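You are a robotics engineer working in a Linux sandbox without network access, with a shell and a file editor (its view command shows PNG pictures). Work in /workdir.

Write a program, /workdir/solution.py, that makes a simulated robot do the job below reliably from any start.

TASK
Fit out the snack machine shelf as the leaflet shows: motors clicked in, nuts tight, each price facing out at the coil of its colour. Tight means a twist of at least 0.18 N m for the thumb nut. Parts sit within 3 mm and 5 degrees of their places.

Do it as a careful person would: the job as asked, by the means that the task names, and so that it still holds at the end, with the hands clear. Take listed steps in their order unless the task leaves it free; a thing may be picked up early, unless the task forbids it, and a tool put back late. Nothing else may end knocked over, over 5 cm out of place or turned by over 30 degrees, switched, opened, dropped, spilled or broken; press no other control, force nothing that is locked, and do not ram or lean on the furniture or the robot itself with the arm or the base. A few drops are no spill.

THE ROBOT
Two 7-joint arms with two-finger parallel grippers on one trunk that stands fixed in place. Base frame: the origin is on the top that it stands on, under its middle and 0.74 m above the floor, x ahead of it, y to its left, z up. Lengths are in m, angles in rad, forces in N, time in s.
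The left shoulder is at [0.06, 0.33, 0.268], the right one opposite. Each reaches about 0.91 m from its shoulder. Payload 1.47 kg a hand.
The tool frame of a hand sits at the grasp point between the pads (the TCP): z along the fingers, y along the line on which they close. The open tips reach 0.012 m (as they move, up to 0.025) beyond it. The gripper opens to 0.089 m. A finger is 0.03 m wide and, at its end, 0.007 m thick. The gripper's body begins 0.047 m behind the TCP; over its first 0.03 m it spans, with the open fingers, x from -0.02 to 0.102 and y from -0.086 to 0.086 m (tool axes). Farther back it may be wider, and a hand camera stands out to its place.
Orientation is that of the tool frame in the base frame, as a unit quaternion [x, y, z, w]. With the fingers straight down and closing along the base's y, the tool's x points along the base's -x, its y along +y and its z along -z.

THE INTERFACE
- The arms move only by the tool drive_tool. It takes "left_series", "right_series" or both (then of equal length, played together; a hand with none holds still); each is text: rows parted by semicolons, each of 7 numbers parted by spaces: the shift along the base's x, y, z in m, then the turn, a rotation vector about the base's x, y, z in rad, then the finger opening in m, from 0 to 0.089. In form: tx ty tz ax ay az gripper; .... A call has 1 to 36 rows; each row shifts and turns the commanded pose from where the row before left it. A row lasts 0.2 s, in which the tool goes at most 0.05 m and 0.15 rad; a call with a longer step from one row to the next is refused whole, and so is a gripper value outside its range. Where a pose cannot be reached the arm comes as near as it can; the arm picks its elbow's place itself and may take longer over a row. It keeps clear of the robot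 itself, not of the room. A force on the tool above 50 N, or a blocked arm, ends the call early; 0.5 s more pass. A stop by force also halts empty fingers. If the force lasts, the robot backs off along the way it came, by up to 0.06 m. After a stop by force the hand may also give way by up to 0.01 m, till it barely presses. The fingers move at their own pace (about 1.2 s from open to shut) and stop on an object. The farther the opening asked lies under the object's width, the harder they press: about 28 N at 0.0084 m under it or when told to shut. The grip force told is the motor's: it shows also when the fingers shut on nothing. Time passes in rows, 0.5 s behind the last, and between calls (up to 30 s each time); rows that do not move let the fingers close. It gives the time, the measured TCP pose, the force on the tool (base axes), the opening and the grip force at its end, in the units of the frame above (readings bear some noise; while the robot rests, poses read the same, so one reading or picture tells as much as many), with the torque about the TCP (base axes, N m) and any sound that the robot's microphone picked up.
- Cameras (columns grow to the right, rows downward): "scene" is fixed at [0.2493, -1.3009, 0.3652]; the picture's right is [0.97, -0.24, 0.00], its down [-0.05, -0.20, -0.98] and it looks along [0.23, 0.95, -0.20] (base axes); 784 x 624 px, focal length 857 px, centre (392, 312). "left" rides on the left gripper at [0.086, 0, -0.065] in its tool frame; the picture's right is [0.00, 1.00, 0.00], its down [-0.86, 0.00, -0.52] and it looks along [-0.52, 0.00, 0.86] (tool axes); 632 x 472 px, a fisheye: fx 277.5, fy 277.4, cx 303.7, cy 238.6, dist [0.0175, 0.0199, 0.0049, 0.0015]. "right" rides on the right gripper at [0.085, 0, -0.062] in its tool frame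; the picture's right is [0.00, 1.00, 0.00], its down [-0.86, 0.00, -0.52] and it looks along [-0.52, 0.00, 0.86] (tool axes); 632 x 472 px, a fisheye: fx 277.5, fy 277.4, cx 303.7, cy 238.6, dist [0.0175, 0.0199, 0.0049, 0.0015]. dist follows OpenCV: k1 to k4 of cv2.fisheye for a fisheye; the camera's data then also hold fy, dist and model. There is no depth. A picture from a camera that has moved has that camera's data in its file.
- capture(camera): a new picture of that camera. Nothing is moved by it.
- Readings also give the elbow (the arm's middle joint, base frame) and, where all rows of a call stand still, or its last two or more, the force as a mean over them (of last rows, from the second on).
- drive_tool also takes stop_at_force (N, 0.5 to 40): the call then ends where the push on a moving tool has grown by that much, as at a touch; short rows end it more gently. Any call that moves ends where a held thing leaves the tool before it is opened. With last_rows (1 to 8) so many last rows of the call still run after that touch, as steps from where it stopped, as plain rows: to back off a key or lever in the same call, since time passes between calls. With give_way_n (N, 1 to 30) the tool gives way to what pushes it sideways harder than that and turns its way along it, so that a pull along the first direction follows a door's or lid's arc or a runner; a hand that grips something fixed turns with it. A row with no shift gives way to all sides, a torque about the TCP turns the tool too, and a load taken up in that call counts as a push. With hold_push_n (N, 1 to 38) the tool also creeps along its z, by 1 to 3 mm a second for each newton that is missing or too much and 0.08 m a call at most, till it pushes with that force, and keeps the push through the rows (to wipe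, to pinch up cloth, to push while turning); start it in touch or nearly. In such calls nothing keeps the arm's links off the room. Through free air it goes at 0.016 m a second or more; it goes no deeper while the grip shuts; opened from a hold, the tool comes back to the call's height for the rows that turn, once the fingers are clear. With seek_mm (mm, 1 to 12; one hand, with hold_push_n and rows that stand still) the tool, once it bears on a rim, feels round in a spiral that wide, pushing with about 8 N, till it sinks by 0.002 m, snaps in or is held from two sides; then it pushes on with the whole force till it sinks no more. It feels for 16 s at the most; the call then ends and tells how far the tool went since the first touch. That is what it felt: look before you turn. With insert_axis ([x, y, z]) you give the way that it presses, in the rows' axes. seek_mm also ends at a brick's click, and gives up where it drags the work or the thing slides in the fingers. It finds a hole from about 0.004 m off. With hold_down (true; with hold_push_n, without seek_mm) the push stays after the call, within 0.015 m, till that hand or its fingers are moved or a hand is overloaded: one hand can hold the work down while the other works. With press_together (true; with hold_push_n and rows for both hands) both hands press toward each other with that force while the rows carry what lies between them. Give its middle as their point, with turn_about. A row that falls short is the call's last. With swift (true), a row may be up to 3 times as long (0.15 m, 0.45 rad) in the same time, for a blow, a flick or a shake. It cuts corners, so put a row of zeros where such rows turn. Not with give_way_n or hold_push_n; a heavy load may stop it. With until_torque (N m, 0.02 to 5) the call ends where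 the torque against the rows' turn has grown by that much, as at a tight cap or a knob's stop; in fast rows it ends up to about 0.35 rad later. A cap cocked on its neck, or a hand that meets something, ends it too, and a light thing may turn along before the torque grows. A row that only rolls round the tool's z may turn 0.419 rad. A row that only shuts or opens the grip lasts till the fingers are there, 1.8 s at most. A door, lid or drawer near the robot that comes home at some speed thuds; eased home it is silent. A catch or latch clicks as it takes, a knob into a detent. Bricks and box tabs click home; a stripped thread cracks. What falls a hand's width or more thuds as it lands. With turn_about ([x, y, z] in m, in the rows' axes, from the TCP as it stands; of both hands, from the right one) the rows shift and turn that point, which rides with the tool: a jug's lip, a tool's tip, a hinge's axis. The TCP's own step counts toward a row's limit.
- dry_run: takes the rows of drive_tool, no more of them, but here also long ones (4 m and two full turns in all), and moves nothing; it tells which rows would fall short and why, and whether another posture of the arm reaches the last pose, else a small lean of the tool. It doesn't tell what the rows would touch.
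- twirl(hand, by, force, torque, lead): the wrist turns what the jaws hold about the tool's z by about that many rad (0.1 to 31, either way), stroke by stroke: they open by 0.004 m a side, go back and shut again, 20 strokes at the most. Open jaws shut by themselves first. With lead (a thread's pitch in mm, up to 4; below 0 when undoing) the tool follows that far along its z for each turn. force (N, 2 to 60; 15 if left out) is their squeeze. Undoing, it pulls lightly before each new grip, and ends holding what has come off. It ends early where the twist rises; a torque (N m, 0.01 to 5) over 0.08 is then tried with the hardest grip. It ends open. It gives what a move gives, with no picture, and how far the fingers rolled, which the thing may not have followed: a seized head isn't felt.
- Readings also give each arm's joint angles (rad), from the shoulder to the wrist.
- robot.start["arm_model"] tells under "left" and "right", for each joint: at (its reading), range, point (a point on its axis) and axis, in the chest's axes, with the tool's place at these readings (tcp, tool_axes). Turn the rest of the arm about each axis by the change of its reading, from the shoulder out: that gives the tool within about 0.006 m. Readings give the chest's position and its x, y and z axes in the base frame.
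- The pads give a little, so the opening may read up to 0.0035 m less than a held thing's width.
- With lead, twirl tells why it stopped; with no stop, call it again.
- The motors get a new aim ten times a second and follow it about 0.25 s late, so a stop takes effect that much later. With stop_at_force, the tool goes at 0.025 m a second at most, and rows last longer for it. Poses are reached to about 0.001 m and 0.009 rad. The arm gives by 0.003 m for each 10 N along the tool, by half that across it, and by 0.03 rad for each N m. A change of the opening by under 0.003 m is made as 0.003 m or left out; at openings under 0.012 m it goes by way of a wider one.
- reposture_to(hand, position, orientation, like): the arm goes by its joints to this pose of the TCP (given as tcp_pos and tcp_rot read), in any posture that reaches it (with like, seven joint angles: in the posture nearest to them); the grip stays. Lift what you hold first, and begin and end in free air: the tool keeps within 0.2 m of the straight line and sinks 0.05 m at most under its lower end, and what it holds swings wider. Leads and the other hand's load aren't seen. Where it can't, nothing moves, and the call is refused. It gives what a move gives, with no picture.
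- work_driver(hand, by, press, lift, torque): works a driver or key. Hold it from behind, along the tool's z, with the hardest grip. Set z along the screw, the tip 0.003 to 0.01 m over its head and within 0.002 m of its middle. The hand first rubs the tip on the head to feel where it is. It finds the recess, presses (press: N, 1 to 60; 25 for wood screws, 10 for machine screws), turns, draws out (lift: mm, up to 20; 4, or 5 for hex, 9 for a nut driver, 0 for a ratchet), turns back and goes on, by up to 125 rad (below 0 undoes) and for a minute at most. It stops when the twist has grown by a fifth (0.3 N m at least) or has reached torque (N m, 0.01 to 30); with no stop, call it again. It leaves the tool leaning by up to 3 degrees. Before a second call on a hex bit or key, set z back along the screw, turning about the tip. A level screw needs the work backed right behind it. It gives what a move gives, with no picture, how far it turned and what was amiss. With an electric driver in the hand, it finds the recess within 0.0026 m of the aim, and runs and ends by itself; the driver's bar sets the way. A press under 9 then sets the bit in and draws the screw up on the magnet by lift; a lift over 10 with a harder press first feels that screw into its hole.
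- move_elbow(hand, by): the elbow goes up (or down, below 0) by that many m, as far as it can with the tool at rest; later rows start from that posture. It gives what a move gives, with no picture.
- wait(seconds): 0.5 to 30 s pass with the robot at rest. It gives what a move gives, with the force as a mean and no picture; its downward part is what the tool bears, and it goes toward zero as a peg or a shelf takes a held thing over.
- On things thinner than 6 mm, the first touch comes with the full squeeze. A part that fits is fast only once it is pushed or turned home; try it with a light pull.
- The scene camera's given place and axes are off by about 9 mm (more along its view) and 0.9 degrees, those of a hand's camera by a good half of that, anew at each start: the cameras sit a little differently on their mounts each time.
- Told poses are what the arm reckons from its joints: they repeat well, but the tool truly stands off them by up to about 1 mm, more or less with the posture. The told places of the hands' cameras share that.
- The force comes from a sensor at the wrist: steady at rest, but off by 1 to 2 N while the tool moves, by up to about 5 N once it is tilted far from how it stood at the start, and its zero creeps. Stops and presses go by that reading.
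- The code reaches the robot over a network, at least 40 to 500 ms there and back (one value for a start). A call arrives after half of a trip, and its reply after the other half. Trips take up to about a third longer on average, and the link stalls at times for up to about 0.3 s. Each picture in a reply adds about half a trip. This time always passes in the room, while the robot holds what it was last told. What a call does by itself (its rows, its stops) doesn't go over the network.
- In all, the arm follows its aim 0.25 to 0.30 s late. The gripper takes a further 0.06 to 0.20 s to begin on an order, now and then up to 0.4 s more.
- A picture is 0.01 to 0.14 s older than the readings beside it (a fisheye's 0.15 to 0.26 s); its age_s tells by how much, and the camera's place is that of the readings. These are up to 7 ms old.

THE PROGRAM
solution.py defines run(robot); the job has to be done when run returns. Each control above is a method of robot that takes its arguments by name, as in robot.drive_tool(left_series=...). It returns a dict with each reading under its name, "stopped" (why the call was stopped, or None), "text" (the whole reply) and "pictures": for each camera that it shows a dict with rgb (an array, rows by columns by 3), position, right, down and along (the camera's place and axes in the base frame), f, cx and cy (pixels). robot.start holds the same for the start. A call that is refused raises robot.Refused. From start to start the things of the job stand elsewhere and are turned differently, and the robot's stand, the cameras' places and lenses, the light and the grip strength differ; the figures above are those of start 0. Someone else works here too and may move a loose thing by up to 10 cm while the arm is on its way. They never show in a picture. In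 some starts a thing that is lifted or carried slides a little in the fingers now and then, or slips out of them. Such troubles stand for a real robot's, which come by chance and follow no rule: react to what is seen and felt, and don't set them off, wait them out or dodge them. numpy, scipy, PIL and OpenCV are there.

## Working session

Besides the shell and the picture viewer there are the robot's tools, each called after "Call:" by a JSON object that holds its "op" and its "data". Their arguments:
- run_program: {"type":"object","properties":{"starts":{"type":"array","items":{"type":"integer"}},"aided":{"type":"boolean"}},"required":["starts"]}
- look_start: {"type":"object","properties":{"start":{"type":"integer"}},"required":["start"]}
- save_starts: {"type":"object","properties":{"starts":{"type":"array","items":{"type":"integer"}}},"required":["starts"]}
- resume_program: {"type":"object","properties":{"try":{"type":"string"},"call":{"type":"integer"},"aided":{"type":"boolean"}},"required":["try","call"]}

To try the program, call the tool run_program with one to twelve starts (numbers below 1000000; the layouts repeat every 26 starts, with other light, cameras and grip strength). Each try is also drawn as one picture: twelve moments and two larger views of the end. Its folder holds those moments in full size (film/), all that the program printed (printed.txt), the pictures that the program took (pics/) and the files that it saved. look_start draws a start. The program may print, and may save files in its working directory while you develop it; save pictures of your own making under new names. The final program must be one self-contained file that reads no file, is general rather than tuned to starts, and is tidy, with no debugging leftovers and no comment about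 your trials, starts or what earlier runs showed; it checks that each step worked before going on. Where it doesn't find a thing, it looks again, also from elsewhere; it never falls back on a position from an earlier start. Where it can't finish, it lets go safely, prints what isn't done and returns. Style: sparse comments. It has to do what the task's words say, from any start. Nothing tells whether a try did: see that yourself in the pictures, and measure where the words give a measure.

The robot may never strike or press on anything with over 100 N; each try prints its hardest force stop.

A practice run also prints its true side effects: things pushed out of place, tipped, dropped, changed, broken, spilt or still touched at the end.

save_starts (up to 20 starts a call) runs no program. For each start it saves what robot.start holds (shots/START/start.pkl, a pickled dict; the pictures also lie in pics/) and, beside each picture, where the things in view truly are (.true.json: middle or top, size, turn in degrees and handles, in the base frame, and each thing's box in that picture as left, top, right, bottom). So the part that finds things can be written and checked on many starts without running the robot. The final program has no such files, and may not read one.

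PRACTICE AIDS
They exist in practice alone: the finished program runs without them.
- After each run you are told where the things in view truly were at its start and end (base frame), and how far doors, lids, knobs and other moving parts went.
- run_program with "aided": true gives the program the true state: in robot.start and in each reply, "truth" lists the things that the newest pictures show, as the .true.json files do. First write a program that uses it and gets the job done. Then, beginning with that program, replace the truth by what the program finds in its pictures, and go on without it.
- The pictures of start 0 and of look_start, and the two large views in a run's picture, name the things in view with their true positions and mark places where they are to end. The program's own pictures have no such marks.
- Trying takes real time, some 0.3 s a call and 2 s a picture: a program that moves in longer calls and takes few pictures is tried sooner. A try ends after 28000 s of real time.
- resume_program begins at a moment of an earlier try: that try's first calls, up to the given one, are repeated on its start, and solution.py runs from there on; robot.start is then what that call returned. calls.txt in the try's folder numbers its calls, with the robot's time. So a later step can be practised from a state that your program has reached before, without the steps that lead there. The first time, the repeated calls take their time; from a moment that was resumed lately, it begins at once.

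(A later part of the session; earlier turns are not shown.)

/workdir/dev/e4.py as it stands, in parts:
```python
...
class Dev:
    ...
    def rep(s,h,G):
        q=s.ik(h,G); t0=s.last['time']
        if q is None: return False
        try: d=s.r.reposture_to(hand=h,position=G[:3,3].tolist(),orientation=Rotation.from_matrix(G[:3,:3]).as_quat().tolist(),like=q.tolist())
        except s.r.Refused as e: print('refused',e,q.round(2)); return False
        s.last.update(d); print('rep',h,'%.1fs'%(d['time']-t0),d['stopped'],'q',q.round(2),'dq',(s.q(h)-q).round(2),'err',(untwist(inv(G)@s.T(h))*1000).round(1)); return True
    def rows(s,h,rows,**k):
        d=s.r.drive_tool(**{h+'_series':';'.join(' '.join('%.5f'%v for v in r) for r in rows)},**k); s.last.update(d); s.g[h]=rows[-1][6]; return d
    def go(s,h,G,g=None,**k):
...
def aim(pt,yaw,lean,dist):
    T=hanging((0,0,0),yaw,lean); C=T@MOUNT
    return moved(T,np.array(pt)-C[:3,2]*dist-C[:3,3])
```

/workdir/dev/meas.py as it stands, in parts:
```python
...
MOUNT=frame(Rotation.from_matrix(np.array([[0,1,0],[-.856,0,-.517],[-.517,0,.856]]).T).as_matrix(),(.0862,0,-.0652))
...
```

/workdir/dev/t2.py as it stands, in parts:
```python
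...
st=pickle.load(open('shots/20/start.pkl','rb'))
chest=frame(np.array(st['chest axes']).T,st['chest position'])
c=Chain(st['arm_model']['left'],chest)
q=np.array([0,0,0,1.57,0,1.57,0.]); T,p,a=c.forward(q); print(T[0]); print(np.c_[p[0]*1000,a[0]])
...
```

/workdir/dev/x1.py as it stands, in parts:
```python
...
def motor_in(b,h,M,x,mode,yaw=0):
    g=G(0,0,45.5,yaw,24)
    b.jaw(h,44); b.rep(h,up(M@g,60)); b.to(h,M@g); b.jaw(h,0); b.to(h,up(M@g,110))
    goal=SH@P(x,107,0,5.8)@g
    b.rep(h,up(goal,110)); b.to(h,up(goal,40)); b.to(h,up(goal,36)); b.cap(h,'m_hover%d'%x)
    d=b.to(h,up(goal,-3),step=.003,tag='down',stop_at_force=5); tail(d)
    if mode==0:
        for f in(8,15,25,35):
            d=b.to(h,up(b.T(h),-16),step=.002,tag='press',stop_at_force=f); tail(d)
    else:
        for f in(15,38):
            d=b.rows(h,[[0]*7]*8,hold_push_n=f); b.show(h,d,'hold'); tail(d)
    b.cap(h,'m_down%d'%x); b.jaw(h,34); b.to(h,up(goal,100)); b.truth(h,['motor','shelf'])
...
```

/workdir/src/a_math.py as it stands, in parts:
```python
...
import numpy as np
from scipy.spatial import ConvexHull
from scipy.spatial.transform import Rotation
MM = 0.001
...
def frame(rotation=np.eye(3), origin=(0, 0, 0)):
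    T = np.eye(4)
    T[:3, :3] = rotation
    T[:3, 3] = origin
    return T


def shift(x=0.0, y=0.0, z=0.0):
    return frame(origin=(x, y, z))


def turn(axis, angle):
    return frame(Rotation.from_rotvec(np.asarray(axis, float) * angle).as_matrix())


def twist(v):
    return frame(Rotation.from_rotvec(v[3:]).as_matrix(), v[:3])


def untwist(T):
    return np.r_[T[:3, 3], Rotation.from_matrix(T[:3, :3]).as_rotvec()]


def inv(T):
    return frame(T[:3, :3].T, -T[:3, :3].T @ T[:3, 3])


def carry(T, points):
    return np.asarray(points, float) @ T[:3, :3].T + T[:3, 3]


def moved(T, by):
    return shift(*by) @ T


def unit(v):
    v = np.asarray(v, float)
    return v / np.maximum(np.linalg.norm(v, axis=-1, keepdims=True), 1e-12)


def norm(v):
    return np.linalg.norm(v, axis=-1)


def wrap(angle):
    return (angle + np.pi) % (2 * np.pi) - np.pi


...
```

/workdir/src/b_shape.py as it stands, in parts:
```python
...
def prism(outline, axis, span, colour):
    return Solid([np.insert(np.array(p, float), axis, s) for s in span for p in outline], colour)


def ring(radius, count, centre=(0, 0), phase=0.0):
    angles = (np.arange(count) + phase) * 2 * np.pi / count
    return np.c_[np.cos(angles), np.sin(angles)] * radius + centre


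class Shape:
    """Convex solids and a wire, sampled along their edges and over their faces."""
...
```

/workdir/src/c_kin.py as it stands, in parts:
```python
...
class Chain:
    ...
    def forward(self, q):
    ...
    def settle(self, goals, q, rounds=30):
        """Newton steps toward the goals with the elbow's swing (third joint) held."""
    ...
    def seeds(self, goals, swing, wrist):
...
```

View /workdir/v/a.png

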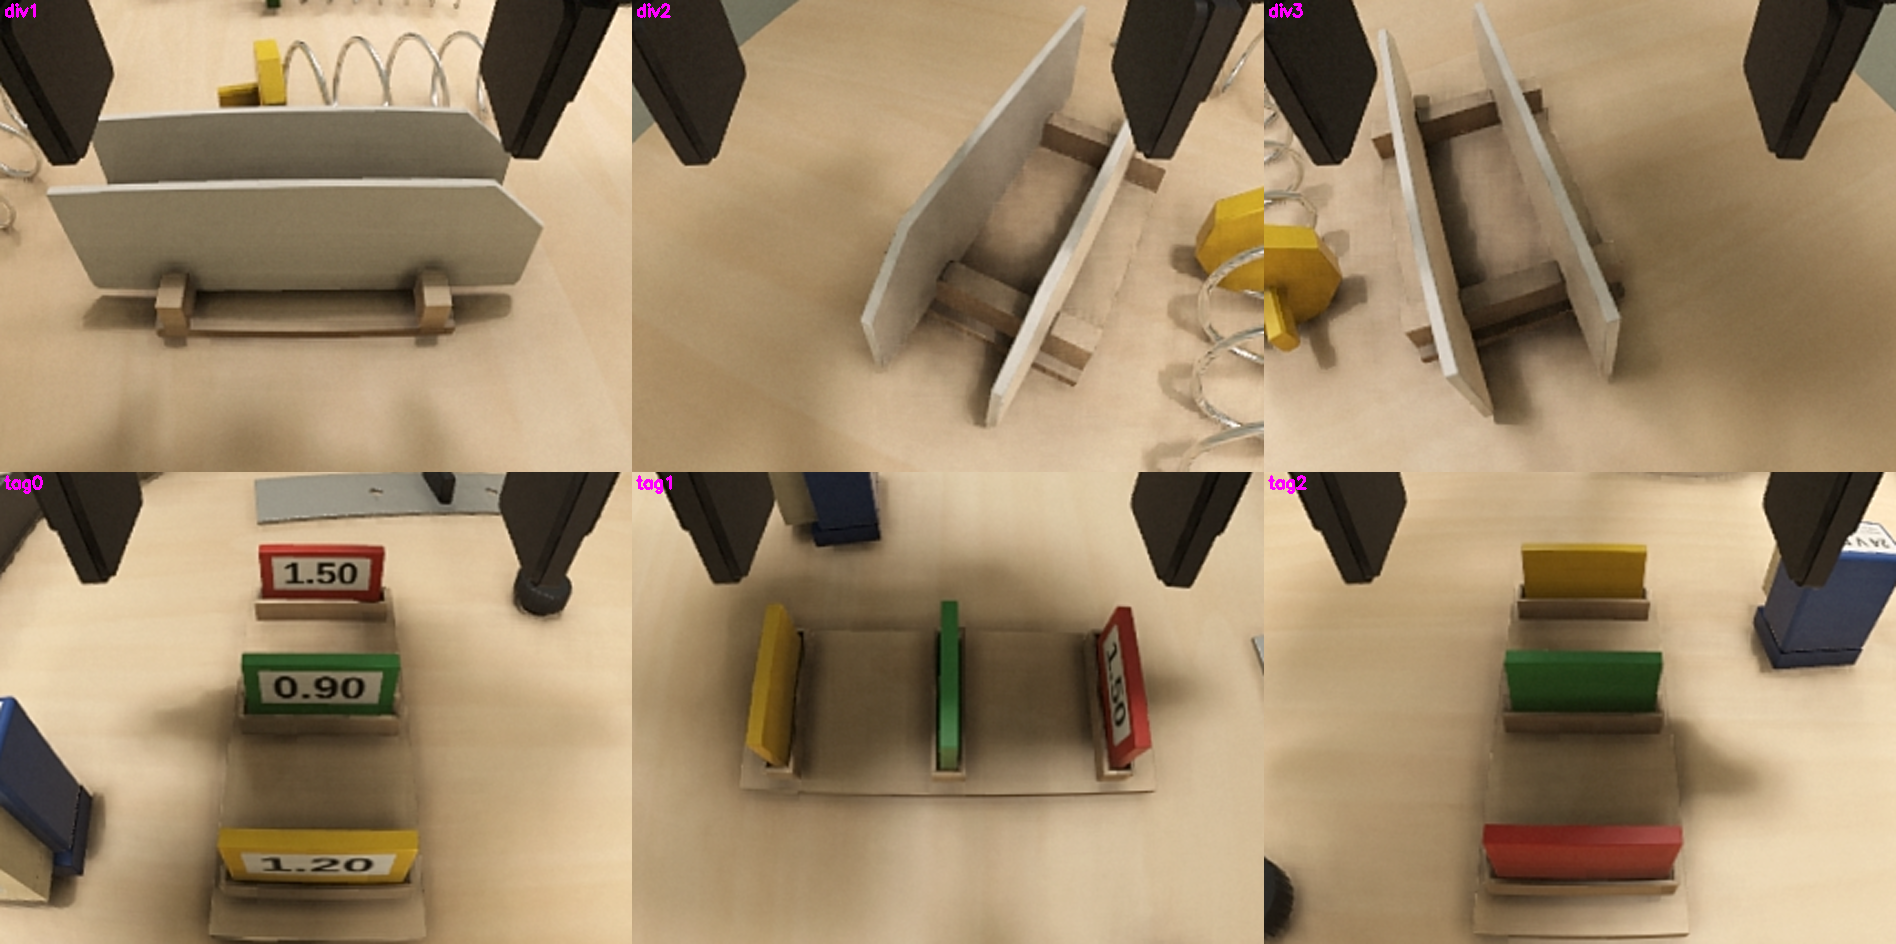

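```bash
cd /workdir; cat > dev/t3.py <<'E'
exec(open('/workdir/dev/meas.py').read())
M=[]
for f in sorted(glob.glob('runs/00[578]*/*.pkl')):
    D=pickle.load(open(f,'rb'));p=D['pic'];L=D['last']
    h=D.get('hand') or min(('left','right'),key=lambda h:norm(np.array(L[h+'_tcp_pos'])-p['position']))
    T=frame(Rotation.from_quat(L[h+'_tcp_rot']).as_matrix(),L[h+'_tcp_pos']); C=frame(np.c_[p['right'],p['down'],p['along']],p['position'])
    M.append((f.split('/')[1][4:]+h,untwist(inv(MOUNT)@inv(T)@C)*1000,(inv(T)@C)[:3,3]*1000))
for k in sorted({m[0] for m in M}):
    a=np.array([np.r_[m[1],m[2]] for m in M if m[0]==k]); print(k,len(a),a.mean(0),a.std(0))
np.set_printoptions(precision=7); print(p['position'],p['right'],p['down'],p['dist'],p['f'],L[h+'_tcp_pos'],L[h+'_tcp_rot'])
for s in range(0,26,3):
    d=pickle.load(open(f'shots/{s}/start.pkl','rb'))
    for h in('left','right'):
        p=d['pictures'][h];T=frame(Rotation.from_quat(d[h+'_tcp_rot']).as_matrix(),d[h+'_tcp_pos']); C=frame(np.c_[p['right'],p['down'],p['along']],p['position'])
        print(s,h,(untwist(inv(MOUNT)@inv(T)@C)*1000).round(1),p['f'],p['cx'],p['cy'],p['rgb'].shape,np.round(d[h+'_joint angles'],2))
E
python3 dev/t3.py; python3 - <<'E'
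import json,glob
seen=set()
for f in sorted(glob.glob('/workdir/shots/*/pics/*.true.json')):
    for t in json.load(open(f))['things']:
        k=(t['name'],t['tilt'])
        if k not in seen: seen.add(k); print(t)
E
```

```text
start20left 46 [  0.05  -0.29   0.04  -0.28   0.22  -0.2   86.43   0.05 -65.02] [0.24 0.26 0.22 1.56 1.45 0.99 0.3  0.24 0.16]
start20right 36 [ -0.06  -0.12  -0.28  -0.02  -0.1   -0.69  86.45  -0.06 -65.37] [0.48 0.39 0.27 1.47 1.11 1.28 0.45 0.48 0.16]
start2right 18 [ -0.51  -0.08  -0.12  -0.    -0.02   0.03  86.33  -0.51 -65.26] [0.23 0.21 0.17 0.79 0.74 0.74 0.23 0.23 0.13]
[0.3317 0.214  0.2241] [-0.9141 -0.4054 -0.0024] [-0.3942  0.8876  0.2382] [0.0175 0.0199 0.0049 0.0015] 277.5 [0.306, 0.2719, 0.1362] [0.829, -0.539, 0.126, 0.081]
0 left [ 0.3  0.   0.  -0.2  0.2 -0.6] 277.5 303.7 238.6 (472, 632, 3) [ 0.59  0.21  0.15  1.41 -0.03  1.52 -2.4 ]
0 right [-0.6  0.5  3.   0.2  0.3 -1. ] 277.5 303.7 238.6 (472, 632, 3) [-1.46 -0.27  0.26  2.14  0.07  1.26  1.92]
3 left [ 0.4 -0.5  0.  -1.   0.2  1.3] 277.5 303.7 238.6 (472, 632, 3) [ 0.46  0.16  0.26  1.55 -0.04  1.44 -2.42]
3 right [ 0.2  0.2  0.2 -2.1  0.2  0.9] 277.5 303.7 238.6 (472, 632, 3) [-1.16 -0.23  0.8   2.08  0.17  1.23  2.71]
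6 left [-0.4 -0.1  0.4  0.3 -0.1 -1.5] 277.5 303.7 238.6 (472, 632, 3) [ 0.58  0.21  0.16  1.66 -0.04  1.28 -2.39]
6 right [-0.4 -0.5 -0.3  0.7  0.1 -0.6] 277.5 303.7 238.6 (472, 632, 3) [-0.94 -0.34  0.53  1.94  0.17  1.49  2.7 ]
9 left [ 0.7 -0.1 -0.2  1.2  0.9 -0. ] 277.5 303.7 238.6 (472, 632, 3) [ 0.77  0.07  0.08  1.74 -0.    1.33 -2.28]
9 right [-0.3  0.9 -0.2  0.7  2.1  0.5] 277.5 303.7 238.6 (472, 632, 3) [-1.39 -0.26 -0.14  1.95 -0.04  1.45  1.62]
12 left [-0.1 -0.1  0.3  0.2 -1.  -0.5] 277.5 303.7 238.6 (472, 632, 3) [ 0.48 -0.12  0.24  1.87  0.03  1.38 -2.43]
12 right [-0.6 -0.3 -0.2 -0.3 -1.2 -0. ] 277.5 303.7 238.6 (472, 632, 3) [-0.63  0.64  0.9   1.42 -0.51  1.32 -2.85]
15 left [-0.4 -0.8  0.   0.6  0.1 -1. ] 277.5 303.7 238.6 (472, 632, 3) [ 0.76  0.04  0.08  1.72 -0.    1.38 -2.3 ]
15 right [ 0.3 -0.3 -0.4  0.2  1.  -2.7] 277.5 303.7 238.6 (472, 632, 3) [-1.38 -0.26 -0.14  1.93 -0.04  1.47  1.62]
18 left [ 0.6 -0.2  0.3 -0.9  0.4 -0.2] 277.5 303.7 238.6 (472, 632, 3) [ 0.69 -0.11  0.05  1.86  0.    1.39 -2.41]
18 right [-0.3  0.3  0.3 -2.4  1.6 -0.2] 277.5 303.7 238.6 (472, 632, 3) [ 1.08 -0.68 -0.66  2.32 -0.4   1.4  -2.53]
21 left [-0.   0.1  0.3 -0.7  0.4 -0.6] 277.5 303.7 238.6 (472, 632, 3) [ 0.59  0.2   0.15  1.52 -0.03  1.42 -2.4 ]
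21 right [-0.5  0.1 -0.3 -0.7  1.2 -1.2] 277.5 303.7 238.6 (472, 632, 3) [-1.14 -0.38  0.75  2.15  0.26  1.28  2.64]
24 left [ 0.2 -0.1  0.2 -0.  -0.4  0.6] 277.5 303.7 238.6 (472, 632, 3) [ 0.77  0.07  0.09  1.72 -0.    1.35 -2.28]
24 right [-0.4 -0.1  0.2  0.3  0.5  1.8] 277.5 303.7 238.6 (472, 632, 3) [-1.53 -0.27 -0.02  2.05 -0.    1.36  1.6 ]
{'name': 'snack machine shelf', 'centre': [0.407, -0.161, 0.039], 'size': [0.222, 0.252, 0.077], 'yaw': -46.0, 'tilt': 0, 'foot_top_z': [0.0, 0.077], 'box': [97, -8, 326, 227]}
{'name': 'lane divider', 'centre': [0.158, 0.264, 0.036], 'size': [0.004, 0.181, 0.056], 'yaw': -58.0, 'tilt': 0, 'foot_top_z': [0.008, 0.064], 'box': [477, -72, 553, 41]}
{'name': 'red snack coil', 'centre': [0.222, 0.017, 0.028], 'size': [0.057, 0.195, 0.057], 'yaw': -45.0, 'tilt': 0, 'foot_top_z': [-0.001, 0.056], 'box': [276, -75, 396, 40]}
{'name': 'red price tag', 'centre': [0.481, -0.397, 0.021], 'size': [0.046, 0.005, 0.032], 'yaw': -47.0, 'tilt': 0, 'foot_top_z': [0.005, 0.037], 'box': [84, 167, 102, 191]}
{'name': 'yellow snack coil', 'centre': [0.158, 0.072, 0.028], 'size': [0.057, 0.195, 0.057], 'yaw': -42.0, 'tilt': 0, 'foot_top_z': [-0.001, 0.056], 'box': [319, -98, 443, 4]}
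{'name': 'yellow price tag', 'centre': [0.401, -0.472, 0.021], 'size': [0.046, 0.005, 0.032], 'yaw': -47.0, 'tilt': 0, 'foot_top_z': [0.005, 0.037], 'box': [44, 129, 62, 154]}
{'name': 'green snack coil', 'centre': [0.3, -0.023, 0.028], 'size': [0.057, 0.195, 0.057], 'yaw': -46.0, 'tilt': 0, 'foot_top_z': [-0.001, 0.056], 'box': [235, -22, 361, 92]}
{'name': 'green price tag', 'centre': [0.441, -0.435, 0.021], 'size': [0.046, 0.005, 0.032], 'yaw': -47.0, 'tilt': 0, 'foot_top_z': [0.005, 0.037], 'box': [63, 147, 82, 172]}
{'name': 'motor cover', 'centre': [0.818, -0.274, 0.011], 'size': [0.208, 0.048, 0.021], 'yaw': 171.0, 'tilt': 0, 'foot_top_z': [0.0, 0.021], 'box': [179, 277, 207, 335]}
{'name': 'coil motor', 'centre': [0.302, -0.483, 0.02], 'size': [0.04, 0.039, 0.057], 'yaw': 77.0, 'tilt': 90, 'foot_top_z': [0.0, 0.039], 'box': [12, 58, 63, 116]}
{'name': 'coil motor', 'centre': [0.495, -0.295, 0.029], 'size': [0.04, 0.039, 0.057], 'yaw': -35.0, 'tilt': 0, 'foot_top_z': [0.0, 0.057], 'box': [121, 163, 160, 204]}
{'name': 'thumb nut', 'centre': [0.594, -0.448, 0.008], 'size': [0.026, 0.026, 0.016], 'yaw': -162.0, 'tilt': 0, 'foot_top_z': [0.0, 0.016], 'box': [90, 224, 102, 238]}
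{'name': 'leaflet', 'centre': [0.524, 0.09, 0.133], 'size': [0.42, 0.193, 0.265], 'yaw': -48.0, 'tilt': 0, 'foot_top_z': [0.0, 0.265], 'box': [249, 49, 613, 404]}
{'name': 'price tag holder', 'centre': [0.543, -0.342, 0.008], 'size': [0.06, 0.144, 0.015], 'yaw': -32.0, 'tilt': 0, 'foot_top_z': [0.0, 0.015], 'box': [82, 204, 144, 264]}
{'name': 'divider rack', 'centre': [0.451, 0.175, 0.011], 'size': [0.084, 0.12, 0.022], 'yaw': -119.0, 'tilt': 0, 'foot_top_z': [0.0, 0.022], 'box': [392, 140, 472, 225]}
```

```bash
cd /workdir; cp dev/m3.pkl /tmp/m3.pkl; python3 dev/m3.py tcp | grep -v '^xi'; python3 dev/m3.py cam | grep -v '^xi'; cp /tmp/m3.pkl dev/m3.pkl; grep -E "^go|err" runs/008_start20/printed.txt | head -20 | cut -c1-170; tail -30 runs/012_start20/printed.txt | cut -c1-220
```

```text
n 62577 strong 0.81 median |r| 0.143 inl 0.88
005_start2right [-4.32 -1.05 15.49 -3.66 -0.32 -2.82]
007_start20left [-5.18  5.9   2.81  1.91  4.98  9.73]
007_start20right [ 0.97 -5.03  1.88  2.35  0.09 -5.66]
noise rms [0.18 0.17 0.17 0.64 0.61 0.37]
n 62575 strong 0.81 median |r| 0.144 inl 0.88
005_start2right [-4.15 -0.81 15.32 -3.67 -0.61 -2.42]
007_start20left [-5.39  6.41  2.5   1.9   5.05 10.18]
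007_start20right [ 0.97 -4.78  1.87  2.35 -0.15 -5.37]
noise rms [0.15 0.21 0.14 0.65 0.55 0.36]
rep left 3.1s None q [-0.43 -0.66  0.    2.32 -0.    1.48 -0.43] dq [ 0.   -0.    0.    0.   -0.   -0.    0.01] err [-0.1  0.1  0.1  2.   0.  -4. ]
rep right 1.9s None q [ 0.62 -1.27 -0.4   3.01 -0.43  1.3  -2.69] dq [ 0.01 -0.   -0.01  0.   -0.01  0.    0.  ] err [ 0.1 -0.4  0.2  2.1 -2.1 -2.1]
go right None q [ 0.64 -1.23 -0.68  3.16 -0.74  1.13 -2.59] err [ 0.2  0.5 -0.1 -4.1  1.5 -1.8]
go right None q [ 0.75 -1.33 -0.5   3.   -0.54  1.37 -2.57] err [ 0.7  0.7 -0.6  0.6 -2.2  7.9]
rep right 6.3s None q [ 0.2  -1.01  0.    2.95 -0.    1.21  2.17] dq [-0.01 -0.    0.01 -0.    0.01 -0.   -0.01] err [0.7 0.  0.3 1.7 1.1 0. ]
go right None q [ 0.18 -0.88  0.03  3.1   0.02  0.92  2.15] err [-0.1  0.3 -0.1  2.2  3.9 -2.8]
go right None q [ 0.18 -1.01  0.01  2.94  0.01  1.21  2.15] err [-0.3  0.2 -0.2 -3.9 -5.  -2.8]
rep right 2.0s None q [ 0.34 -1.1   0.    2.99 -0.1   1.23  1.3 ] dq [-0.    0.01  0.   -0.    0.   -0.   -0.01] err [-0.1  0.2  0.2 -1.8 -0.7 -1.4]
go right None q [ 0.32 -0.98  0.01  3.15 -0.1   0.94  1.31] err [-0.4 -0.  -0.2 -1.1  1.2  1.3]
go right None q [ 0.32 -1.1   0.01  2.99 -0.09  1.22  1.28] err [ 0.7  0.2  0.7  2.5 -0.7  0.6]
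rep right 2.4s None q [ 0.19 -1.04  0.    2.96 -0.    1.23  0.06] dq [-0.    0.01  0.   -0.    0.   -0.    0.  ] err [ 0.1  0.2 -0.1 -1.9 -2.1  2.1]
go right None q [ 0.18 -0.91  0.    3.12  0.    0.94  0.06] err [-0.3 -0.1  0.1 -1.8 -4.1  4.1]
go right None q [ 0.18 -1.05  0.    2.96  0.    1.23  0.06] err [ 0.2 -0.1 -0.  -0.5  8.  -5.9]
rep right 3.9s None q [-0.09 -0.65  0.    2.77  0.19  1.27 -2.56] dq [ 0.01  0.   -0.   -0.    0.   -0.    0.  ] err [-0.2  0.5 -0.1 -0.   2.1  1.9]
go right None q [-0.06 -0.49 -0.02  2.89  0.22  1.   -2.6 ] err [ 0.3 -1.   0.2  0.7  4.   2. ]
go right None q [-0.09 -0.66 -0.    2.77  0.19  1.27 -2.57] err [-0.3  0.3 -0.8 -1.9 -5.5 -5.5]
rep right 3.7s None q [ 1.1  -0.53  0.    2.67 -0.06  1.29 -0.17] dq [-0.03  0.    0.03 -0.    0.01  0.   -0.01] err [-0.2  0.1  0.3 -2.8 -3.5 -1.9]
go right None q [ 1.05 -0.38  0.04  2.79 -0.05  1.03 -0.18] err [-0.2 -0.1 -0.1 -0.5  3.2 -2.3]
go right None q [ 1.05 -0.53  0.05  2.67 -0.04  1.29 -0.18] err [-0.2 -0.4 -0.2  0.6  0.5  7.7]
rep right 2.0s None q [ 1.38 -0.81  0.    2.87 -0.29  1.23 -1.01] dq [-0.02 -0.    0.02  0.    0.01 -0.   -0.01] err [-0.2 -0.  -0.2 -2.9 -1.1 -0.4]
rep left 4.0s None q [ 0.86  0.1   0.    2.14 -0.    0.91  2.67] dq [-0.05  0.    0.05 -0.   -0.    0.   -0.  ] err [-0.4  0.2 -0.7  2.8  0.3  3. ]
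    t=197.4  shelf xyz [-71.5   1.  137.4] F [-0.1, 0.0, -0.9] M [0.0, 0.03, 0.0] op 0.004 25.7 {}
   down t=203.4 stopped in row 17 (left hand): the force on the tool changed shelf xyz [-73.    2.   72.8] F [-0.1, 0.9, 0.9] M [0.01, -0.02, 0.08] op 0.004 26.0 {}
   jaw t=206.6  shelf xyz [-72.    1.1  72.6] F [-0.1, 0.1, -0.2] M [-0.03, 0.01, -0.01] op 0.0081 0.1 {}
    t=208.2  shelf xyz [-72.4   2.3 103.6] F [0.0, 0.1, 0.2] M [-0.02, 0.0, 0.0] op 0.0081 0.1 {}
    t=209.7  shelf xyz [-72.    0.7 172.5] F [0.0, -0.2, 0.1] M [0.02, 0.0, 0.0] op 0.0081 0.2 {}
    T red snack coil [0.366, -0.028, 0.034] in shelf [-72.4  -2.6  34. ] -91.0 0 [0.005, 0.062]
rep left 4.9s None q [-0.53 -0.69  0.    2.34 -0.    1.49 -0.53] dq [ 0.03  0.   -0.02 -0.   -0.01  0.    0.02] err [-0.1  0.1 -0.1 -2.  -2.  -2. ]
   jaw t=215.9  shelf xyz [449.6 -88.2 330. ] F [0.1, -0.1, 0.6] M [0.01, 0.01, 0.0] op 0.0283 0.2 {}
rep right 2.0s None q [-0.28  0.1   0.    2.36  0.    0.68 -0.44] dq [-0.06  0.    0.06 -0.   -0.01 -0.    0.01] err [-0.3 -0.1  0.2 -2.  -0.2  2.4]
    t=220.9  shelf xyz [349.3 108.1  28.5] F [-0.1, 0.1, 0.5] M [-0.01, -0.02, 0.01] op 0.0283 0.1 {}
   jaw t=222.6  shelf xyz [349.2 108.   28.5] F [-0.4, -0.3, 0.7] M [0.05, -0.04, 0.01] op 0.0081 28.2 {}
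    t=226.4  shelf xyz [348.8 109.1 130. ] F [-0.1, 0.0, -0.5] M [0.0, -0.03, 0.0] op 0.0081 27.3 {}
rep right 2.2s None q [0.51 0.13 0.   2.18 0.   0.83 0.51] dq [-0.09  0.    0.09 -0.   -0.02 -0.    0.01] err [-0.1 -0.3 -0.2  2.  -0.  -0.7]
    t=229.7  shelf xyz [  0.6 103.5 115. ] F [-0.2, -0.1, -0.6] M [0.02, -0.05, 0.01] op 0.0081 27.6 {}
    t=230.7  shelf xyz [ -0.5 103.5 110.1] F [-0.4, -0.2, -0.4] M [0.03, -0.06, 0.0] op 0.0081 27.6 {}
    t=233.9 stopped in row 4 (right hand): the force on the tool changed shelf xyz [ -0.7 103.1 104.7] F [-0.3, -0.3, -0.3] M [0.04, -0.06, 0.0] op 0.0081 27.6 {}
   jaw t=237.0  shelf xyz [ -0.8 103.2 104.8] F [-0.3, -0.3, 0.7] M [0.04, -0.06, 0.0] op 0.0204 0.2 {}
    t=238.2  shelf xyz [  1.2 103.1 152.6] F [-0.5, -0.2, 0.4] M [0.03, -0.06, 0.01] op 0.0204 0.0 {}
    T motor cover [0.473, -0.1, 0.075] in shelf [ -0.5 104.5  75. ] -90.0 0 [0.064, 0.085]
   jaw t=240.2  shelf xyz [  0.3 103.5 152.8] F [-0.3, -0.4, 0.4] M [0.06, -0.06, 0.0] op 0.0464 0.1 {}
rep right 3.1s None q [-0.67 -0.19  0.    2.69 -0.    0.64 -0.67] dq [ 0.03 -0.   -0.03 -0.   -0.01  0.    0.01] err [ 0.6 -0.2 -0.6 -2.   0.   0. ]
    t=247.2  shelf xyz [441.5 -43.2  30.9] F [-0.4, -0.2, 0.5] M [0.03, -0.05, 0.01] op 0.0464 0.0 {}
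   jaw t=248.8  shelf xyz [441.4 -43.1  30.7] F [-0.4, -0.1, 0.6] M [0.0, -0.05, 0.01] op 0.0241 27.6 {}
    t=252.7  shelf xyz [439.8 -41.8 132.3] F [-0.3, 0.1, 0.5] M [-0.03, -0.07, 0.0] op 0.0241 27.4 {}
rep right 5.1s None q [ 0.84  0.08 -0.4   2.24  0.04  0.83  3.03] dq [-0.03 -0.    0.03  0.   -0.   -0.    0.  ] err [-0.2  0.1 -0.8  2.4 -1.4  0.9]
    t=258.8  shelf xyz [ 37.2 103.4 116.3] F [-0.4, 0.2, 0.4] M [-0.03, -0.06, 0.0] op 0.0241 27.5 {}
    t=259.8  shelf xyz [ 35.2 103.2 112.7] F [-0.3, -0.3, 0.5] M [0.05, -0.05, 0.0] op 0.0241 28.1 {}
    t=263.6 stopped in row 7 (right hand): the force on the tool changed shelf xyz [ 35.6 103.8 103.6] F [-0.1, -0.1, 1.0] M [0.03, -0.04, 0.0] op 0.0241 28.1 {}
    T thumb nut [0.472, -0.136, 0.081] in shelf [ 35.5 103.5  81. ] -82.0 0 [0.073, 0.089]
```

```bash
cd /workdir; cat > src/d_parts.py <<'E'


# ---------------------------------------------------------------- the parts (mm)

WOOD, DARK, BLACK, GREY, STEEL, WHITE, BLUE, RED, YELLOW, GREEN = range(10)
LANES = {RED: -72, YELLOW: 0, GREEN: 72}
TURNS = {RED: 4, YELLOW: 5, GREEN: 7}
NAMES = {RED: 'red', YELLOW: 'yellow', GREEN: 'green'}
FLOOR, STUD_Y, POST_TOP, POCKET_Y = 5.8, 101.9, 63.5, -120.4


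def tip(opening):
    """How far the finger tips reach beyond the TCP."""
    return (np.sqrt(55 ** 2 - (opening / MM / 2 - 9) ** 2) - 30.5) * MM


def hand_boxes(opening):
    o, t = opening / MM / 2, tip(opening) / MM
    finger = [((-15.6, 15.6), (o, o + 7), (t - 39, t)), ((-7.7, 7.7), (o, o + 14), (t - 39, t - 7.3)),
              ((-17, 17), (max(o - 16, 0), o + 22), (-50, t - 37)), ((-12, 12), (0, o + 36), (-60, min(t - 50, -36)))]
    body = [((-22, 22), (-64 - 0.55 * o, 64 + 0.55 * o), (-82, -45)), ((-42, 42), (-55, 55), (-160, -75)),
            ((20, 105), (-19, 19), (-135, -44)), ((-66, -20), (-26, 26), (-135, -86))]
    return np.array(finger + [(x, (-y[1], -y[0]), z) for x, y, z in finger] + body) * MM


def finger_shape(opening):
    o, t = opening / MM / 2, tip(opening) / MM
    plate = [(s * x, z) for s in (1, -1) for x, z in ((13.6, t), (15.6, t - 2), (15.6, t - 39))]
    return Shape([solid for s in (1, -1) for solid in (
        prism(plate, 1, (s * (o + 0.2), s * (o + 7)), BLACK),
        box((-7.7, 7.7), (s * (o + 7), s * (o + 13.9)), (t - 39, t - 7.3), BLACK))], 2.0)


class Grasp:
    def __init__(self, pose, width, gapes, cost, firm):
        self.pose, self.width, self.gapes, self.cost, self.firm = pose, width * MM, np.array(gapes) * MM, cost, firm


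def pinches(point, across, toward, leans, width, depth, spares=(20, 12, 7), cost=0.0, firm=False, sides=(0,)):
    """Grasps that close along across at a point, their tips depth beyond it. Firm ones may fit the part."""
    found = []
    for lean, sense, side in itertools.product(np.radians(leans), (1, -1), sides):
        axes = np.c_[np.cross(sense * across, toward), sense * across, toward]
        pose = shift(*np.array(point) * MM) @ turn(across, lean) @ frame(axes)
        found.append(Grasp(pose @ shift(side * MM, 0, depth * MM - tip(width * MM)), width,
                           [min(width + s, 88) for s in spares], cost + abs(side) / 20 + firm * 2 * abs(lean), firm))
    return found


def resting(shape, down):
    T = frame(Rotation.align_vectors([-Z], [down])[0].as_matrix())
    return moved(T, (0, 0, -carry(T, shape.corners)[:, 2].min()))


class Kind:
    """A shape with the ways it can lie and be held. The rise takes it clear of its seat."""

    def __init__(self, name, colour, shape, downs=(-Z,), grasps=(), twins=(0.0,), rise=0.0):
        self.name, self.colour, self.shape, self.grasps, self.rise = name, colour, shape, list(grasps), rise * MM
        self.rests = [resting(shape, np.array(down, float)) for down in downs]
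        self.twins = [turn(Z, angle) for angle in twins]
        self.hull = shape.cloud[ConvexHull(shape.cloud).vertices]
        self.bounds = np.stack([shape.cloud.min(0), shape.cloud.max(0)], 1)


def shelf_kind():
    solids = [box((-108.2, 108.2), (-126, 123), (0, FLOOR), DARK), box((-108.2, 108.2), (123, 126), (0, 17), DARK),
              box((-108.2, 108.2), (-126, -114.4), (FLOOR, 9.1), DARK),
              box((-108.2, 108.2), (71.9, 75.9), (FLOOR, 23.2), DARK)]
    solids += [box(xs, (71.9, 75.9), (23.2, 37.2), DARK) for xs in ((-108.2, -78), (-66, -6), (6, 66), (78, 108.2))]
    for s in (1, -1):
        solids.append(box((s * 108.2, s * 111), (-126, 123), (0, 37), DARK))
        for x in LANES.values():
            edge = POCKET_Y + s * 5.8
            solids += [
                prism(ring(2.8, 8, (x + s * 12, 103.8)), 2, (FLOOR, 13), STEEL),
                prism([(x + s * u, z) for u, z in ((26.5, 9.1), (26.5, 20.2), (24.6, 20.2), (23.5, 17.7), (23.5, 9.1))],
                      1, (-126, -114.4), DARK),
                prism([(edge - s * v, z) for v, z in ((0, 9.1), (0, 20.2), (1.8, 20.2), (2.9, 17.7), (2.9, 9.1))],
                      0, (x - 26.5, x + 26.5), DARK)]
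        for x, ys in itertools.product((-36, 36), ((-110.45, -102.4), (64, 71.9))):
            cheek = ((5.35, FLOOR), (5.35, 29.1), (3.8, 29.1), (2.46, 25.4), (2.46, FLOOR))
            solids.append(prism([(x + s * u, z) for u, z in cheek], 1, ys, DARK))
        solids += [prism(ring(7, 6, (s * 36, STUD_Y), 0.5), 2, (FLOOR, POST_TOP), STEEL),
                   prism(ring(2.8, 12, (s * 36, STUD_Y)), 2, (POST_TOP, 76), STEEL),
                   box((s * 30.65, s * 41.35), (-114.1, -110.45), (FLOOR, 29.1), DARK)]
    return Kind('shelf', DARK, Shape(solids))


def divider_kind():
    outline = [(-90.25, 0), (-90.25, 35.5), (-66.25, 56), (90.25, 56), (90.25, 0)]
    grasps = []
    for y in (0, -25, 25, -50, 50, 70):
        grasps += pinches((0, y, 45), X, -Z, (0, -15, 15, -30, 30), 4, 11, cost=abs(y) / 25, firm=True)
    for y in (0, -25, 25):
        grasps += pinches((0, y, 28), Z, X, (0, 180), 56, 1.5, cost=abs(y) / 50)
    return Kind('divider', GREY, Shape([prism(outline, 0, (-2, 2), GREY)]), (-Z, X, -X), grasps, rise=26)


def motor_kind():
    solids = [box((-20, 20), (-15, 12), (0, 11), BLUE), box((-19.8, 19.8), (-11.8, 11.8), (11, 56.8), BLUE),
              box((-17, 17), (-9, 9), (56.8, 57.1), WHITE), box((-14, 14), (-27, -11.8), (11, 19), WHITE)]
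    solids += [prism([(s * x, z) for x, z in ((14, 19), (14, 44), (5.9, 44), (4.4, 41), (4.4, 19))],
                     1, (-27, -11.8), WHITE) for s in (1, -1)]
    around = range(0, 360, 15)
    grasps = pinches((0, 0, 51), Y, -Z, (0,), 24, 5.5, firm=True)
    grasps += pinches((0, 0, 30), X, -Z, around, 40, 8, (24, 14, 8))
    grasps += pinches((0, 0, 44), X, -Z, around, 40, 8, (24, 14, 8), cost=0.6)
    grasps += pinches((0, -7.5, 28), Y, -Z, around, 39, 4, (24, 14, 8), cost=0.8)
    grasps += pinches((0, 0, 28.5), Z, X, range(0, 360, 30), 57, 6, cost=1.0)
    return Kind('motor', BLUE, Shape(solids, 2.0), (-Z, -Y, Y, X, -X, Z), grasps, rise=14)


def coil_kind(colour):
    pitch = 160 / TURNS[colour]

    def wire(t):
        angle = 2 * np.pi * (t + 0.75)
        return np.stack([25.5 * np.cos(angle), -4 - pitch * t, 27.2 + 25.5 * np.sin(angle)], -1)

    solids = [prism(ring(29.39, 8, (0, 27.2), 0.5), 1, (-6, 6), colour), box((-4, 4), (6, 28), (22.2, 32.2), colour)]
    grasps = []
    for t in np.arange(0.5, TURNS[colour], 1 / 24):
        point = wire(t)
        inward = unit(np.array([0, point[1], 27.2]) - point)
        if abs(point[1] + 58) < 34:
            across = unit(np.cross(wire(t + 1e-3) - wire(t - 1e-3), inward))
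            firm = inward[2] < -0.85
            cost = abs(point[1] + 58) / 15 + firm * 3 * abs(inward[0])
            grasps += pinches(point, across, inward, (0,), 4, 6.5, (min(pitch - 14.5, 14), 6), cost, firm)
    helix = wire(np.linspace(0.1, TURNS[colour], 44 * TURNS[colour]))
    downs = [(np.sin(a), 0, -np.cos(a)) for a in np.arange(8) * np.pi / 4]
    return Kind(NAMES[colour] + ' coil', colour, Shape(solids, 2.5, helix, 2.0), downs, grasps, rise=30)


def cover_kind():
    solids = [box((-104, 104), (-24, 24), (0, 2.6), STEEL), box((-4, 4), (-18, 18), (2.6, 21), BLACK)]
    grasps = pinches((0, 0, 13), X, -Z, (0,), 8, 8, firm=True) + pinches((0, 0, 16), X, -Z, (-20, 20), 8, 6, firm=True)
    for x in (-25, 25):
        grasps += pinches((x, 0, 1.3), Y, Z, (0, 180), 48, 1, cost=1.0)
    return Kind('cover', STEEL, Shape(solids), (-Z, (0.19, 0, 1), (0, 0.7, 1)), grasps, (0, np.pi), rise=16)


def nut_kind():
    solids = [prism(ring(12.2, 24), 2, (4, 16), BLACK), prism(ring(8, 16), 2, (0, 4), BLACK)]
    grasps = []
    for angle in np.radians(range(0, 180, 30)):
        across = np.array([np.cos(angle), np.sin(angle), 0])
        grasps += pinches((0, 0, 11), across, -Z, (0,), 24, 4, firm=True)
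        grasps += pinches((0, 0, 10), across, -Z, (30, 60, 120, 150, 210, 240, 300, 330), 24, 3, sides=(-9, 9))
    return Kind('thumb nut', BLACK, Shape(solids, 2.0), (-Z, Z, X), grasps, np.arange(12) * np.pi / 6, rise=8)


def tag_kind(colour):
    solids = [box((-23, 23), (-2.4, 2.4), (0, 32), colour), box((-18, 18), (-2.6, -2.4), (14, 29), WHITE)]
    grasps = pinches((0, 0, 25), Y, -Z, (0,), 4.8, 6, firm=True)
    grasps += pinches((0, 0, 27), Y, -Z, (-20, 20), 4.8, 5, firm=True)
    grasps += pinches((0, 0, 8), X, Y, (0, 180), 46, 1.9) + pinches((0, 0, 16), Z, Y, (0, 180), 32, 1.9, cost=1.0)
    return Kind(NAMES[colour] + ' price tag', colour, Shape(solids, 2.0), (-Z, -Y, Y), grasps, rise=13)


SHELF, DIVIDER, MOTOR, COVER, NUT = shelf_kind(), divider_kind(), motor_kind(), cover_kind(), nut_kind()
COILS = {colour: coil_kind(colour) for colour in LANES}
TAGS = {colour: tag_kind(colour) for colour in LANES}
LEAFLET = Kind('leaflet', WHITE, Shape([prism([(-96.5, 0), (38.3, 264.6), (40.5, 263.5), (-94, 0)], 0, (-210, 210), WHITE)], 6.0))
RACK = Kind('rack', WOOD, Shape([box((-42, 42), (-60, 60), (0, 4), WOOD)]
                                + [box((-42, 42), (y - 6, y + 6), (4, 22), WOOD) for y in (-50, 50)]))
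HOLDER = Kind('holder', WOOD, Shape([box((-30, 30), (-72, 72), (0, 4), WOOD)]
                                    + [box((-26, 26), (y - 5.5, y + 5.5), (4, 15), WOOD) for y in (-55, 0, 55)]))
COLUMN = Kind('column', WHITE, Shape([prism(ring(68, 12), 2, (0, 200), WHITE)], 8.0))
MAST = Kind('mast', BLACK, Shape([prism(ring(48, 10), 2, (0, 60), BLACK), box((-100, 30), (-35, 35), (0, 130), BLACK),
                                  box((-100, -40), (-30, 30), (130, 700), BLACK)], 8.0))


class Thing:
    """A part at a pose in the base frame or, while an arm holds it, in that arm's tool frame."""

    def __init__(self, kind, pose):
        self.kind, self.pose = kind, pose
        self.arm = self.seat = None

    @property
    def middle(self):
        return carry(self.pose, self.kind.shape.middle)
E
cat > src/e_arm.py <<'E'


# ---------------------------------------------------------------- arms

class Snag(Exception):
    """A step did not go as planned."""


BALL = np.array([unit(v) for v in itertools.product((-1, 0, 1), repeat=3) if any(v)])
LINK_RADII = np.array([0.065, 0.065, 0.068, 0.06, 0.056, 0.056, 0.06, 0.058, 0.05])


def corners_of(boxes):
    return np.concatenate([boxes[:, [0, 1, 2], pick] for pick in itertools.product((0, 1), repeat=3)])


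def box_gaps(boxes, points):
    return norm(np.maximum(np.abs(points[:, None] - boxes.mean(2)) - np.ptp(boxes, axis=2) / 2, 0))


def between(start, end, reach, swing=0.13):
    """Poses along a straight move, at most reach and swing apart."""
    step, roll = end[:3, 3] - start[:3, 3], untwist(end @ inv(start))[3:]
    count = int(max(1, np.ceil(norm(step) / reach), np.ceil(norm(roll) / swing)))
    return [frame(Rotation.from_rotvec(roll * s).as_matrix() @ start[:3, :3], start[:3, 3] + step * s)
            for s in np.arange(1, count + 1) / count]


class Surroundings:
    """What an arm has to keep clear of: points on things, the table top and the walls."""

    def __init__(self, points, floor, walls):
        self.points, self.floor, self.walls = points, floor, walls
        self.tree = cKDTree(points)

    def room_gap(self, points):
        return (self.walls[:, 2] - points[:, :2] @ self.walls[:, :2].T).min(initial=1.0)

    def boxes_gap(self, T, boxes):
        local = carry(inv(T), self.points)
        local = local[((local > boxes[..., 0].min(0) - 0.03) & (local < boxes[..., 1].max(0) + 0.03)).all(1)]
        return box_gaps(boxes, local).min(initial=0.03)

    def hand_gap(self, T, opening, skim=0.0):
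        """The hand's clearance; skim is added to its height over the table."""
        boxes = hand_boxes(opening)
        corners = carry(T, corners_of(boxes))
        gap = min(corners[:, 2].min() - self.floor + skim, self.room_gap(corners))
        return gap if gap < 0 else min(gap, self.boxes_gap(T, boxes))

    def load_gap(self, T, kind):
        hull = carry(T, kind.hull)
        return min(hull[:, 2].min() - self.floor, self.room_gap(hull), self.boxes_gap(T, kind.bounds[None]))

    def links_gap(self, centres):
        gaps = np.minimum(self.tree.query(centres, distance_upper_bound=0.2)[0], centres[..., 2] - self.floor)
        walls = (self.walls[:, 2] + 0.03 - centres[..., :2] @ self.walls[:, :2].T).min(-1, initial=1.0)
        return (np.minimum(gaps, walls) - LINK_RADII).min(-1)


class Arm:
    def __init__(self, robot, state, name):
        self.robot, self.state, self.name = robot, state, name
        self.chain = Chain(state['arm_model'][name], frame(np.array(state['chest axes']).T, state['chest position']))
        self.aim, self.jaw, self.load = self.pose, min(self.read('opening'), 0.089), None

    def read(self, key):
        return np.array(self.state[f'{self.name}_{key}'], float)

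    @property
    def pose(self):
        return frame(Rotation.from_quat(self.read('tcp_rot')).as_matrix(), self.read('tcp_pos'))

    @property
    def joints(self):
        return self.read('joint angles')

    def links(self, q):
        T, points, _ = self.chain.forward(q)
        shoulder, elbow, wrist, flange = points[:, 0], points[:, 3], points[:, 5], T[:, :3, 3] - 0.165 * T[:, :3, 2]
        return np.stack([shoulder + (points[:, 2] - shoulder) * s for s in (0.45, 0.8)]
                        + [elbow + (wrist - elbow) * s for s in (0, 0.25, 0.5, 0.75, 1)]
                        + [flange - 0.075 * T[:, :3, 2], flange], 1)

    def cloud(self, q=None):
        q = self.joints if q is None else q
        balls = self.links(q)[0][:, None] + LINK_RADII[:, None, None] * BALL
        boxes = hand_boxes(self.read('opening'))
        hand = boxes.mean(2)[:, None] + np.ptp(boxes, axis=2)[:, None] / 2 * np.sign(BALL)
        return np.vstack([balls.reshape(-1, 3), carry(self.chain.forward(q)[0][0], hand.reshape(-1, 3))])

    def postures(self, goals):
        """The handiest joint angles for each tool pose and their cost, which is infinite out of reach."""
        goals = np.array(goals).reshape(-1, 4, 4)
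        best, costs = np.zeros((len(goals), 7)), np.full(len(goals), np.inf)
        for swing, wrist in ((0, 0), (0, 1.3), (0, -1.3), (0.6, 0), (-0.6, 0), (1.1, 0.8), (-1.1, -0.8)):
            pending = np.flatnonzero(costs > 0.5 + 2 * abs(swing))
            if len(pending):
                q, found = self.chain.settle(goals[pending], self.chain.seeds(goals[pending], swing, wrist), 18)
                q[:, [0, 4, 6]] = wrap(q[:, [0, 4, 6]])
                cost = np.where(found, self.strain(q), np.inf)
                better = cost < costs[pending]
                best[pending[better]], costs[pending[better]] = q[better], cost[better]
        return best, costs

    def strain(self, q):
        room = self.chain.room(q)
        tight = np.maximum(1 - room / (0.3, 0.3, 0.3, 0.2, 0.5, 0.3, 0.55), 0)
        cost = (4 * (tight ** 2).sum(1) + 2 * np.abs(q[:, 2]) + 0.3 * q[:, 4] ** 2
                + 2 * np.exp(-(q[:, 5] / 0.25) ** 2) + 3 * np.maximum(q[:, 3] * -1 + 1.0, 0))
        return np.where(room.min(1) > 0.04, cost, np.inf)

    def route(self, around, start, q0, goal, q1, opening, load=None):
        """The lowest clear way that rises, crosses over and comes down; load is a kind and its pose in the hand."""
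        ends, level = np.array([start, goal]), max(start[2, 3], goal[2, 3])
        margin = 0.008 if load else 0.012
        for rise in (-1, 0, 0.012, 0.025, 0.04, 0.06, 0.09, 0.13, 0.18, 0.24, 0.3):
            tops = ends.copy()
            tops[:, 2, 3] = np.maximum(tops[:, 2, 3], level + rise)
            q, found = self.chain.settle(tops, np.array([q0, q1]))
            if not found.all() or self.chain.room(q).min() < 0:
                continue
            count = int(max(norm(tops[0, :3, 3] - tops[1, :3, 3]) / 0.015, np.abs(q[1] - q[0]).max() / 0.1)) + 3
            s = np.linspace(0, 1, count)
            joints = q[0] + s[:, None] * (q[1] - q[0])
            plain = self.chain.forward(joints)[0]
            for bulge in (0, -0.07, 0.07, -0.14) if load else (0,):
                poses, path = plain.copy(), joints
                if load:
                    poses[:, 2, 3] = np.interp(s, (0, 1), tops[:, 2, 3])
                    poses[:, :2, 3] += (bulge * np.sin(np.pi * s))[:, None] * unit(poses[:, :2, 3] - self.chain.shoulder[:2])
                    path, found = self.chain.settle(poses, joints, 8)
                    if not found.all() or self.chain.room(path).min() < 0.02:
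                        continue
                need = np.where(np.minimum(norm(poses[:, :3, 3] - start[:3, 3]), norm(poses[:, :3, 3] - goal[:3, 3])) < 0.004,
                                0.002, margin)
                order = np.argsort(np.arange(count) * 0.382 % 1)
                if around.links_gap(self.links(path)).min() > 0.005 and all(
                        around.hand_gap(poses[i], opening) > need[i]
                        and (not load or around.load_gap(poses[i] @ load[1], load[0]) > need[i]) for i in order):
                    return poses, q[1]
        return None

    def call(self, control, **arguments):
        self.state.update({'heard': None, **getattr(self.robot, control)(**arguments)})
        return self.state['stopped']

    def drive(self, poses, jaw=None, **options):
        """Plays tool poses as rows and tells why the call stopped, if it did."""
        self.jaw = self.jaw if jaw is None else jaw
        stopped = None
        for first in range(0, len(poses), 36):
            rows = []
            for T in poses[first:first + 36]:
                rows.append([*(T[:3, 3] - self.aim[:3, 3]), *untwist(T @ inv(self.aim))[3:], self.jaw])
                self.aim = T
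            series = '; '.join(' '.join(f'{v:.5f}' for v in row) for row in rows)
            stopped = self.call('drive_tool', **{self.name + '_series': series}, **options)
            if stopped:
                break
        self.catch_up(stopped or 'hold_push_n' in options)
        return stopped

    def catch_up(self, fully):
        lag = untwist(inv(self.aim) @ self.pose)
        fully = fully or norm(lag[:3]) > 0.0025 or norm(lag[3:]) > 0.03
        self.aim = self.pose if fully else self.aim @ twist(0.15 * lag)

    def follow(self, poses, jaw=None):
        stopped = self.drive(poses, jaw)
        miss = untwist(inv(poses[-1]) @ self.pose)
        if stopped or norm(miss[:3]) > 0.004 or norm(miss[3:]) > 0.04:
            raise Snag(stopped or 'the arm fell short')

    def glide(self, goal, reach=0.03, jaw=None):
        self.follow(between(self.aim, goal, reach), jaw)

    def set_jaw(self, opening):
        self.drive([self.aim], opening)

    def travel(self, around, goal, q, jaw=None):
        opening = self.read('opening') if jaw is None else max(jaw, self.read('opening'))
        load = self.load and (self.load.kind, self.load.pose)
        found = self.route(around, self.aim, self.joints, goal, q, opening, load)
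        if found is None:
            raise Snag('no clear way')
        poses, q_top = found
        if not load and np.abs(q - self.joints).max() > 0.35:
            if norm(poses[0][:3, 3] - self.aim[:3, 3]) > 0.003:
                self.glide(poses[0], 0.04)
            if self.reposture(poses[-1], q_top):
                if jaw is not None or norm(goal[:3, 3] - self.aim[:3, 3]) > 0.001:
                    self.glide(goal, 0.04, jaw)
                return
        way = between(self.aim, poses[0], 0.025) + [poses[0]]
        for ahead, T in zip(poses[2:], poses[1:]):
            step = untwist(inv(way[-1]) @ ahead)
            if norm(step[:3]) > 0.036 or norm(step[3:]) > 0.14:
                way += between(way[-1], T, 0.045, 0.145)
        way += between(way[-1], poses[-1], 0.045, 0.145) + [poses[-1]] + between(poses[-1], goal, 0.025)
        self.follow(way, jaw)

    def reposture(self, goal, q):
        try:
            stopped = self.call('reposture_to', hand=self.name, position=goal[:3, 3].tolist(), like=q.tolist(),
                                orientation=Rotation.from_matrix(goal[:3, :3]).as_quat().tolist())
        except self.robot.Refused:
            return False
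        self.aim = goal
        self.catch_up(stopped)
        if stopped:
            raise Snag(stopped)
        return True
E
sed -i 's/from scipy.spatial import ConvexHull/from scipy.spatial import ConvexHull, cKDTree/' src/a_math.py
cat > dev/lib.py <<'E'
import glob,pickle,sys,time,json,os
for f in sorted(glob.glob('/workdir/src/[a-y]_*.py')): exec(compile(open(f).read(),f,'exec'))
np.set_printoptions(suppress=True,precision=3,linewidth=200)
def tile(L,cols,out):
    L=list(L)
    while len(L)%cols: L.append(L[0]*0)
    cv2.imwrite(out,np.vstack([np.hstack(L[i:i+cols]) for i in range(0,len(L),cols)]))
E
time python3 -c "
exec(open('dev/lib.py').read())
for k in [SHELF,DIVIDER,MOTOR,COVER,NUT,COILS[RED],COILS[GREEN],TAGS[RED],LEAFLET,RACK,HOLDER,COLUMN,MAST]: print(k.name,len(k.shape.points),len(k.shape.patches),len(k.shape.cloud),len(k.grasps),len(k.shape.planes))
"
```

```text
shelf 3212 5181 8857 0 316
divider 312 600 922 72 7
motor 688 753 1493 170 38
cover 428 638 1082 14 12
thumb nut 160 128 368 204 44
red coil 238 315 753 80 16
green coil 238 315 885 142 16
red price tag 268 226 510 14 12
leaflet 480 1754 2242 0 6
rack 548 800 1372 0 18
holder 576 651 1259 0 24
column 96 439 559 0 14
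mast 526 847 1409 0 24
real	0m0.796s
user	0m0.888s
sys	0m0.139s
```

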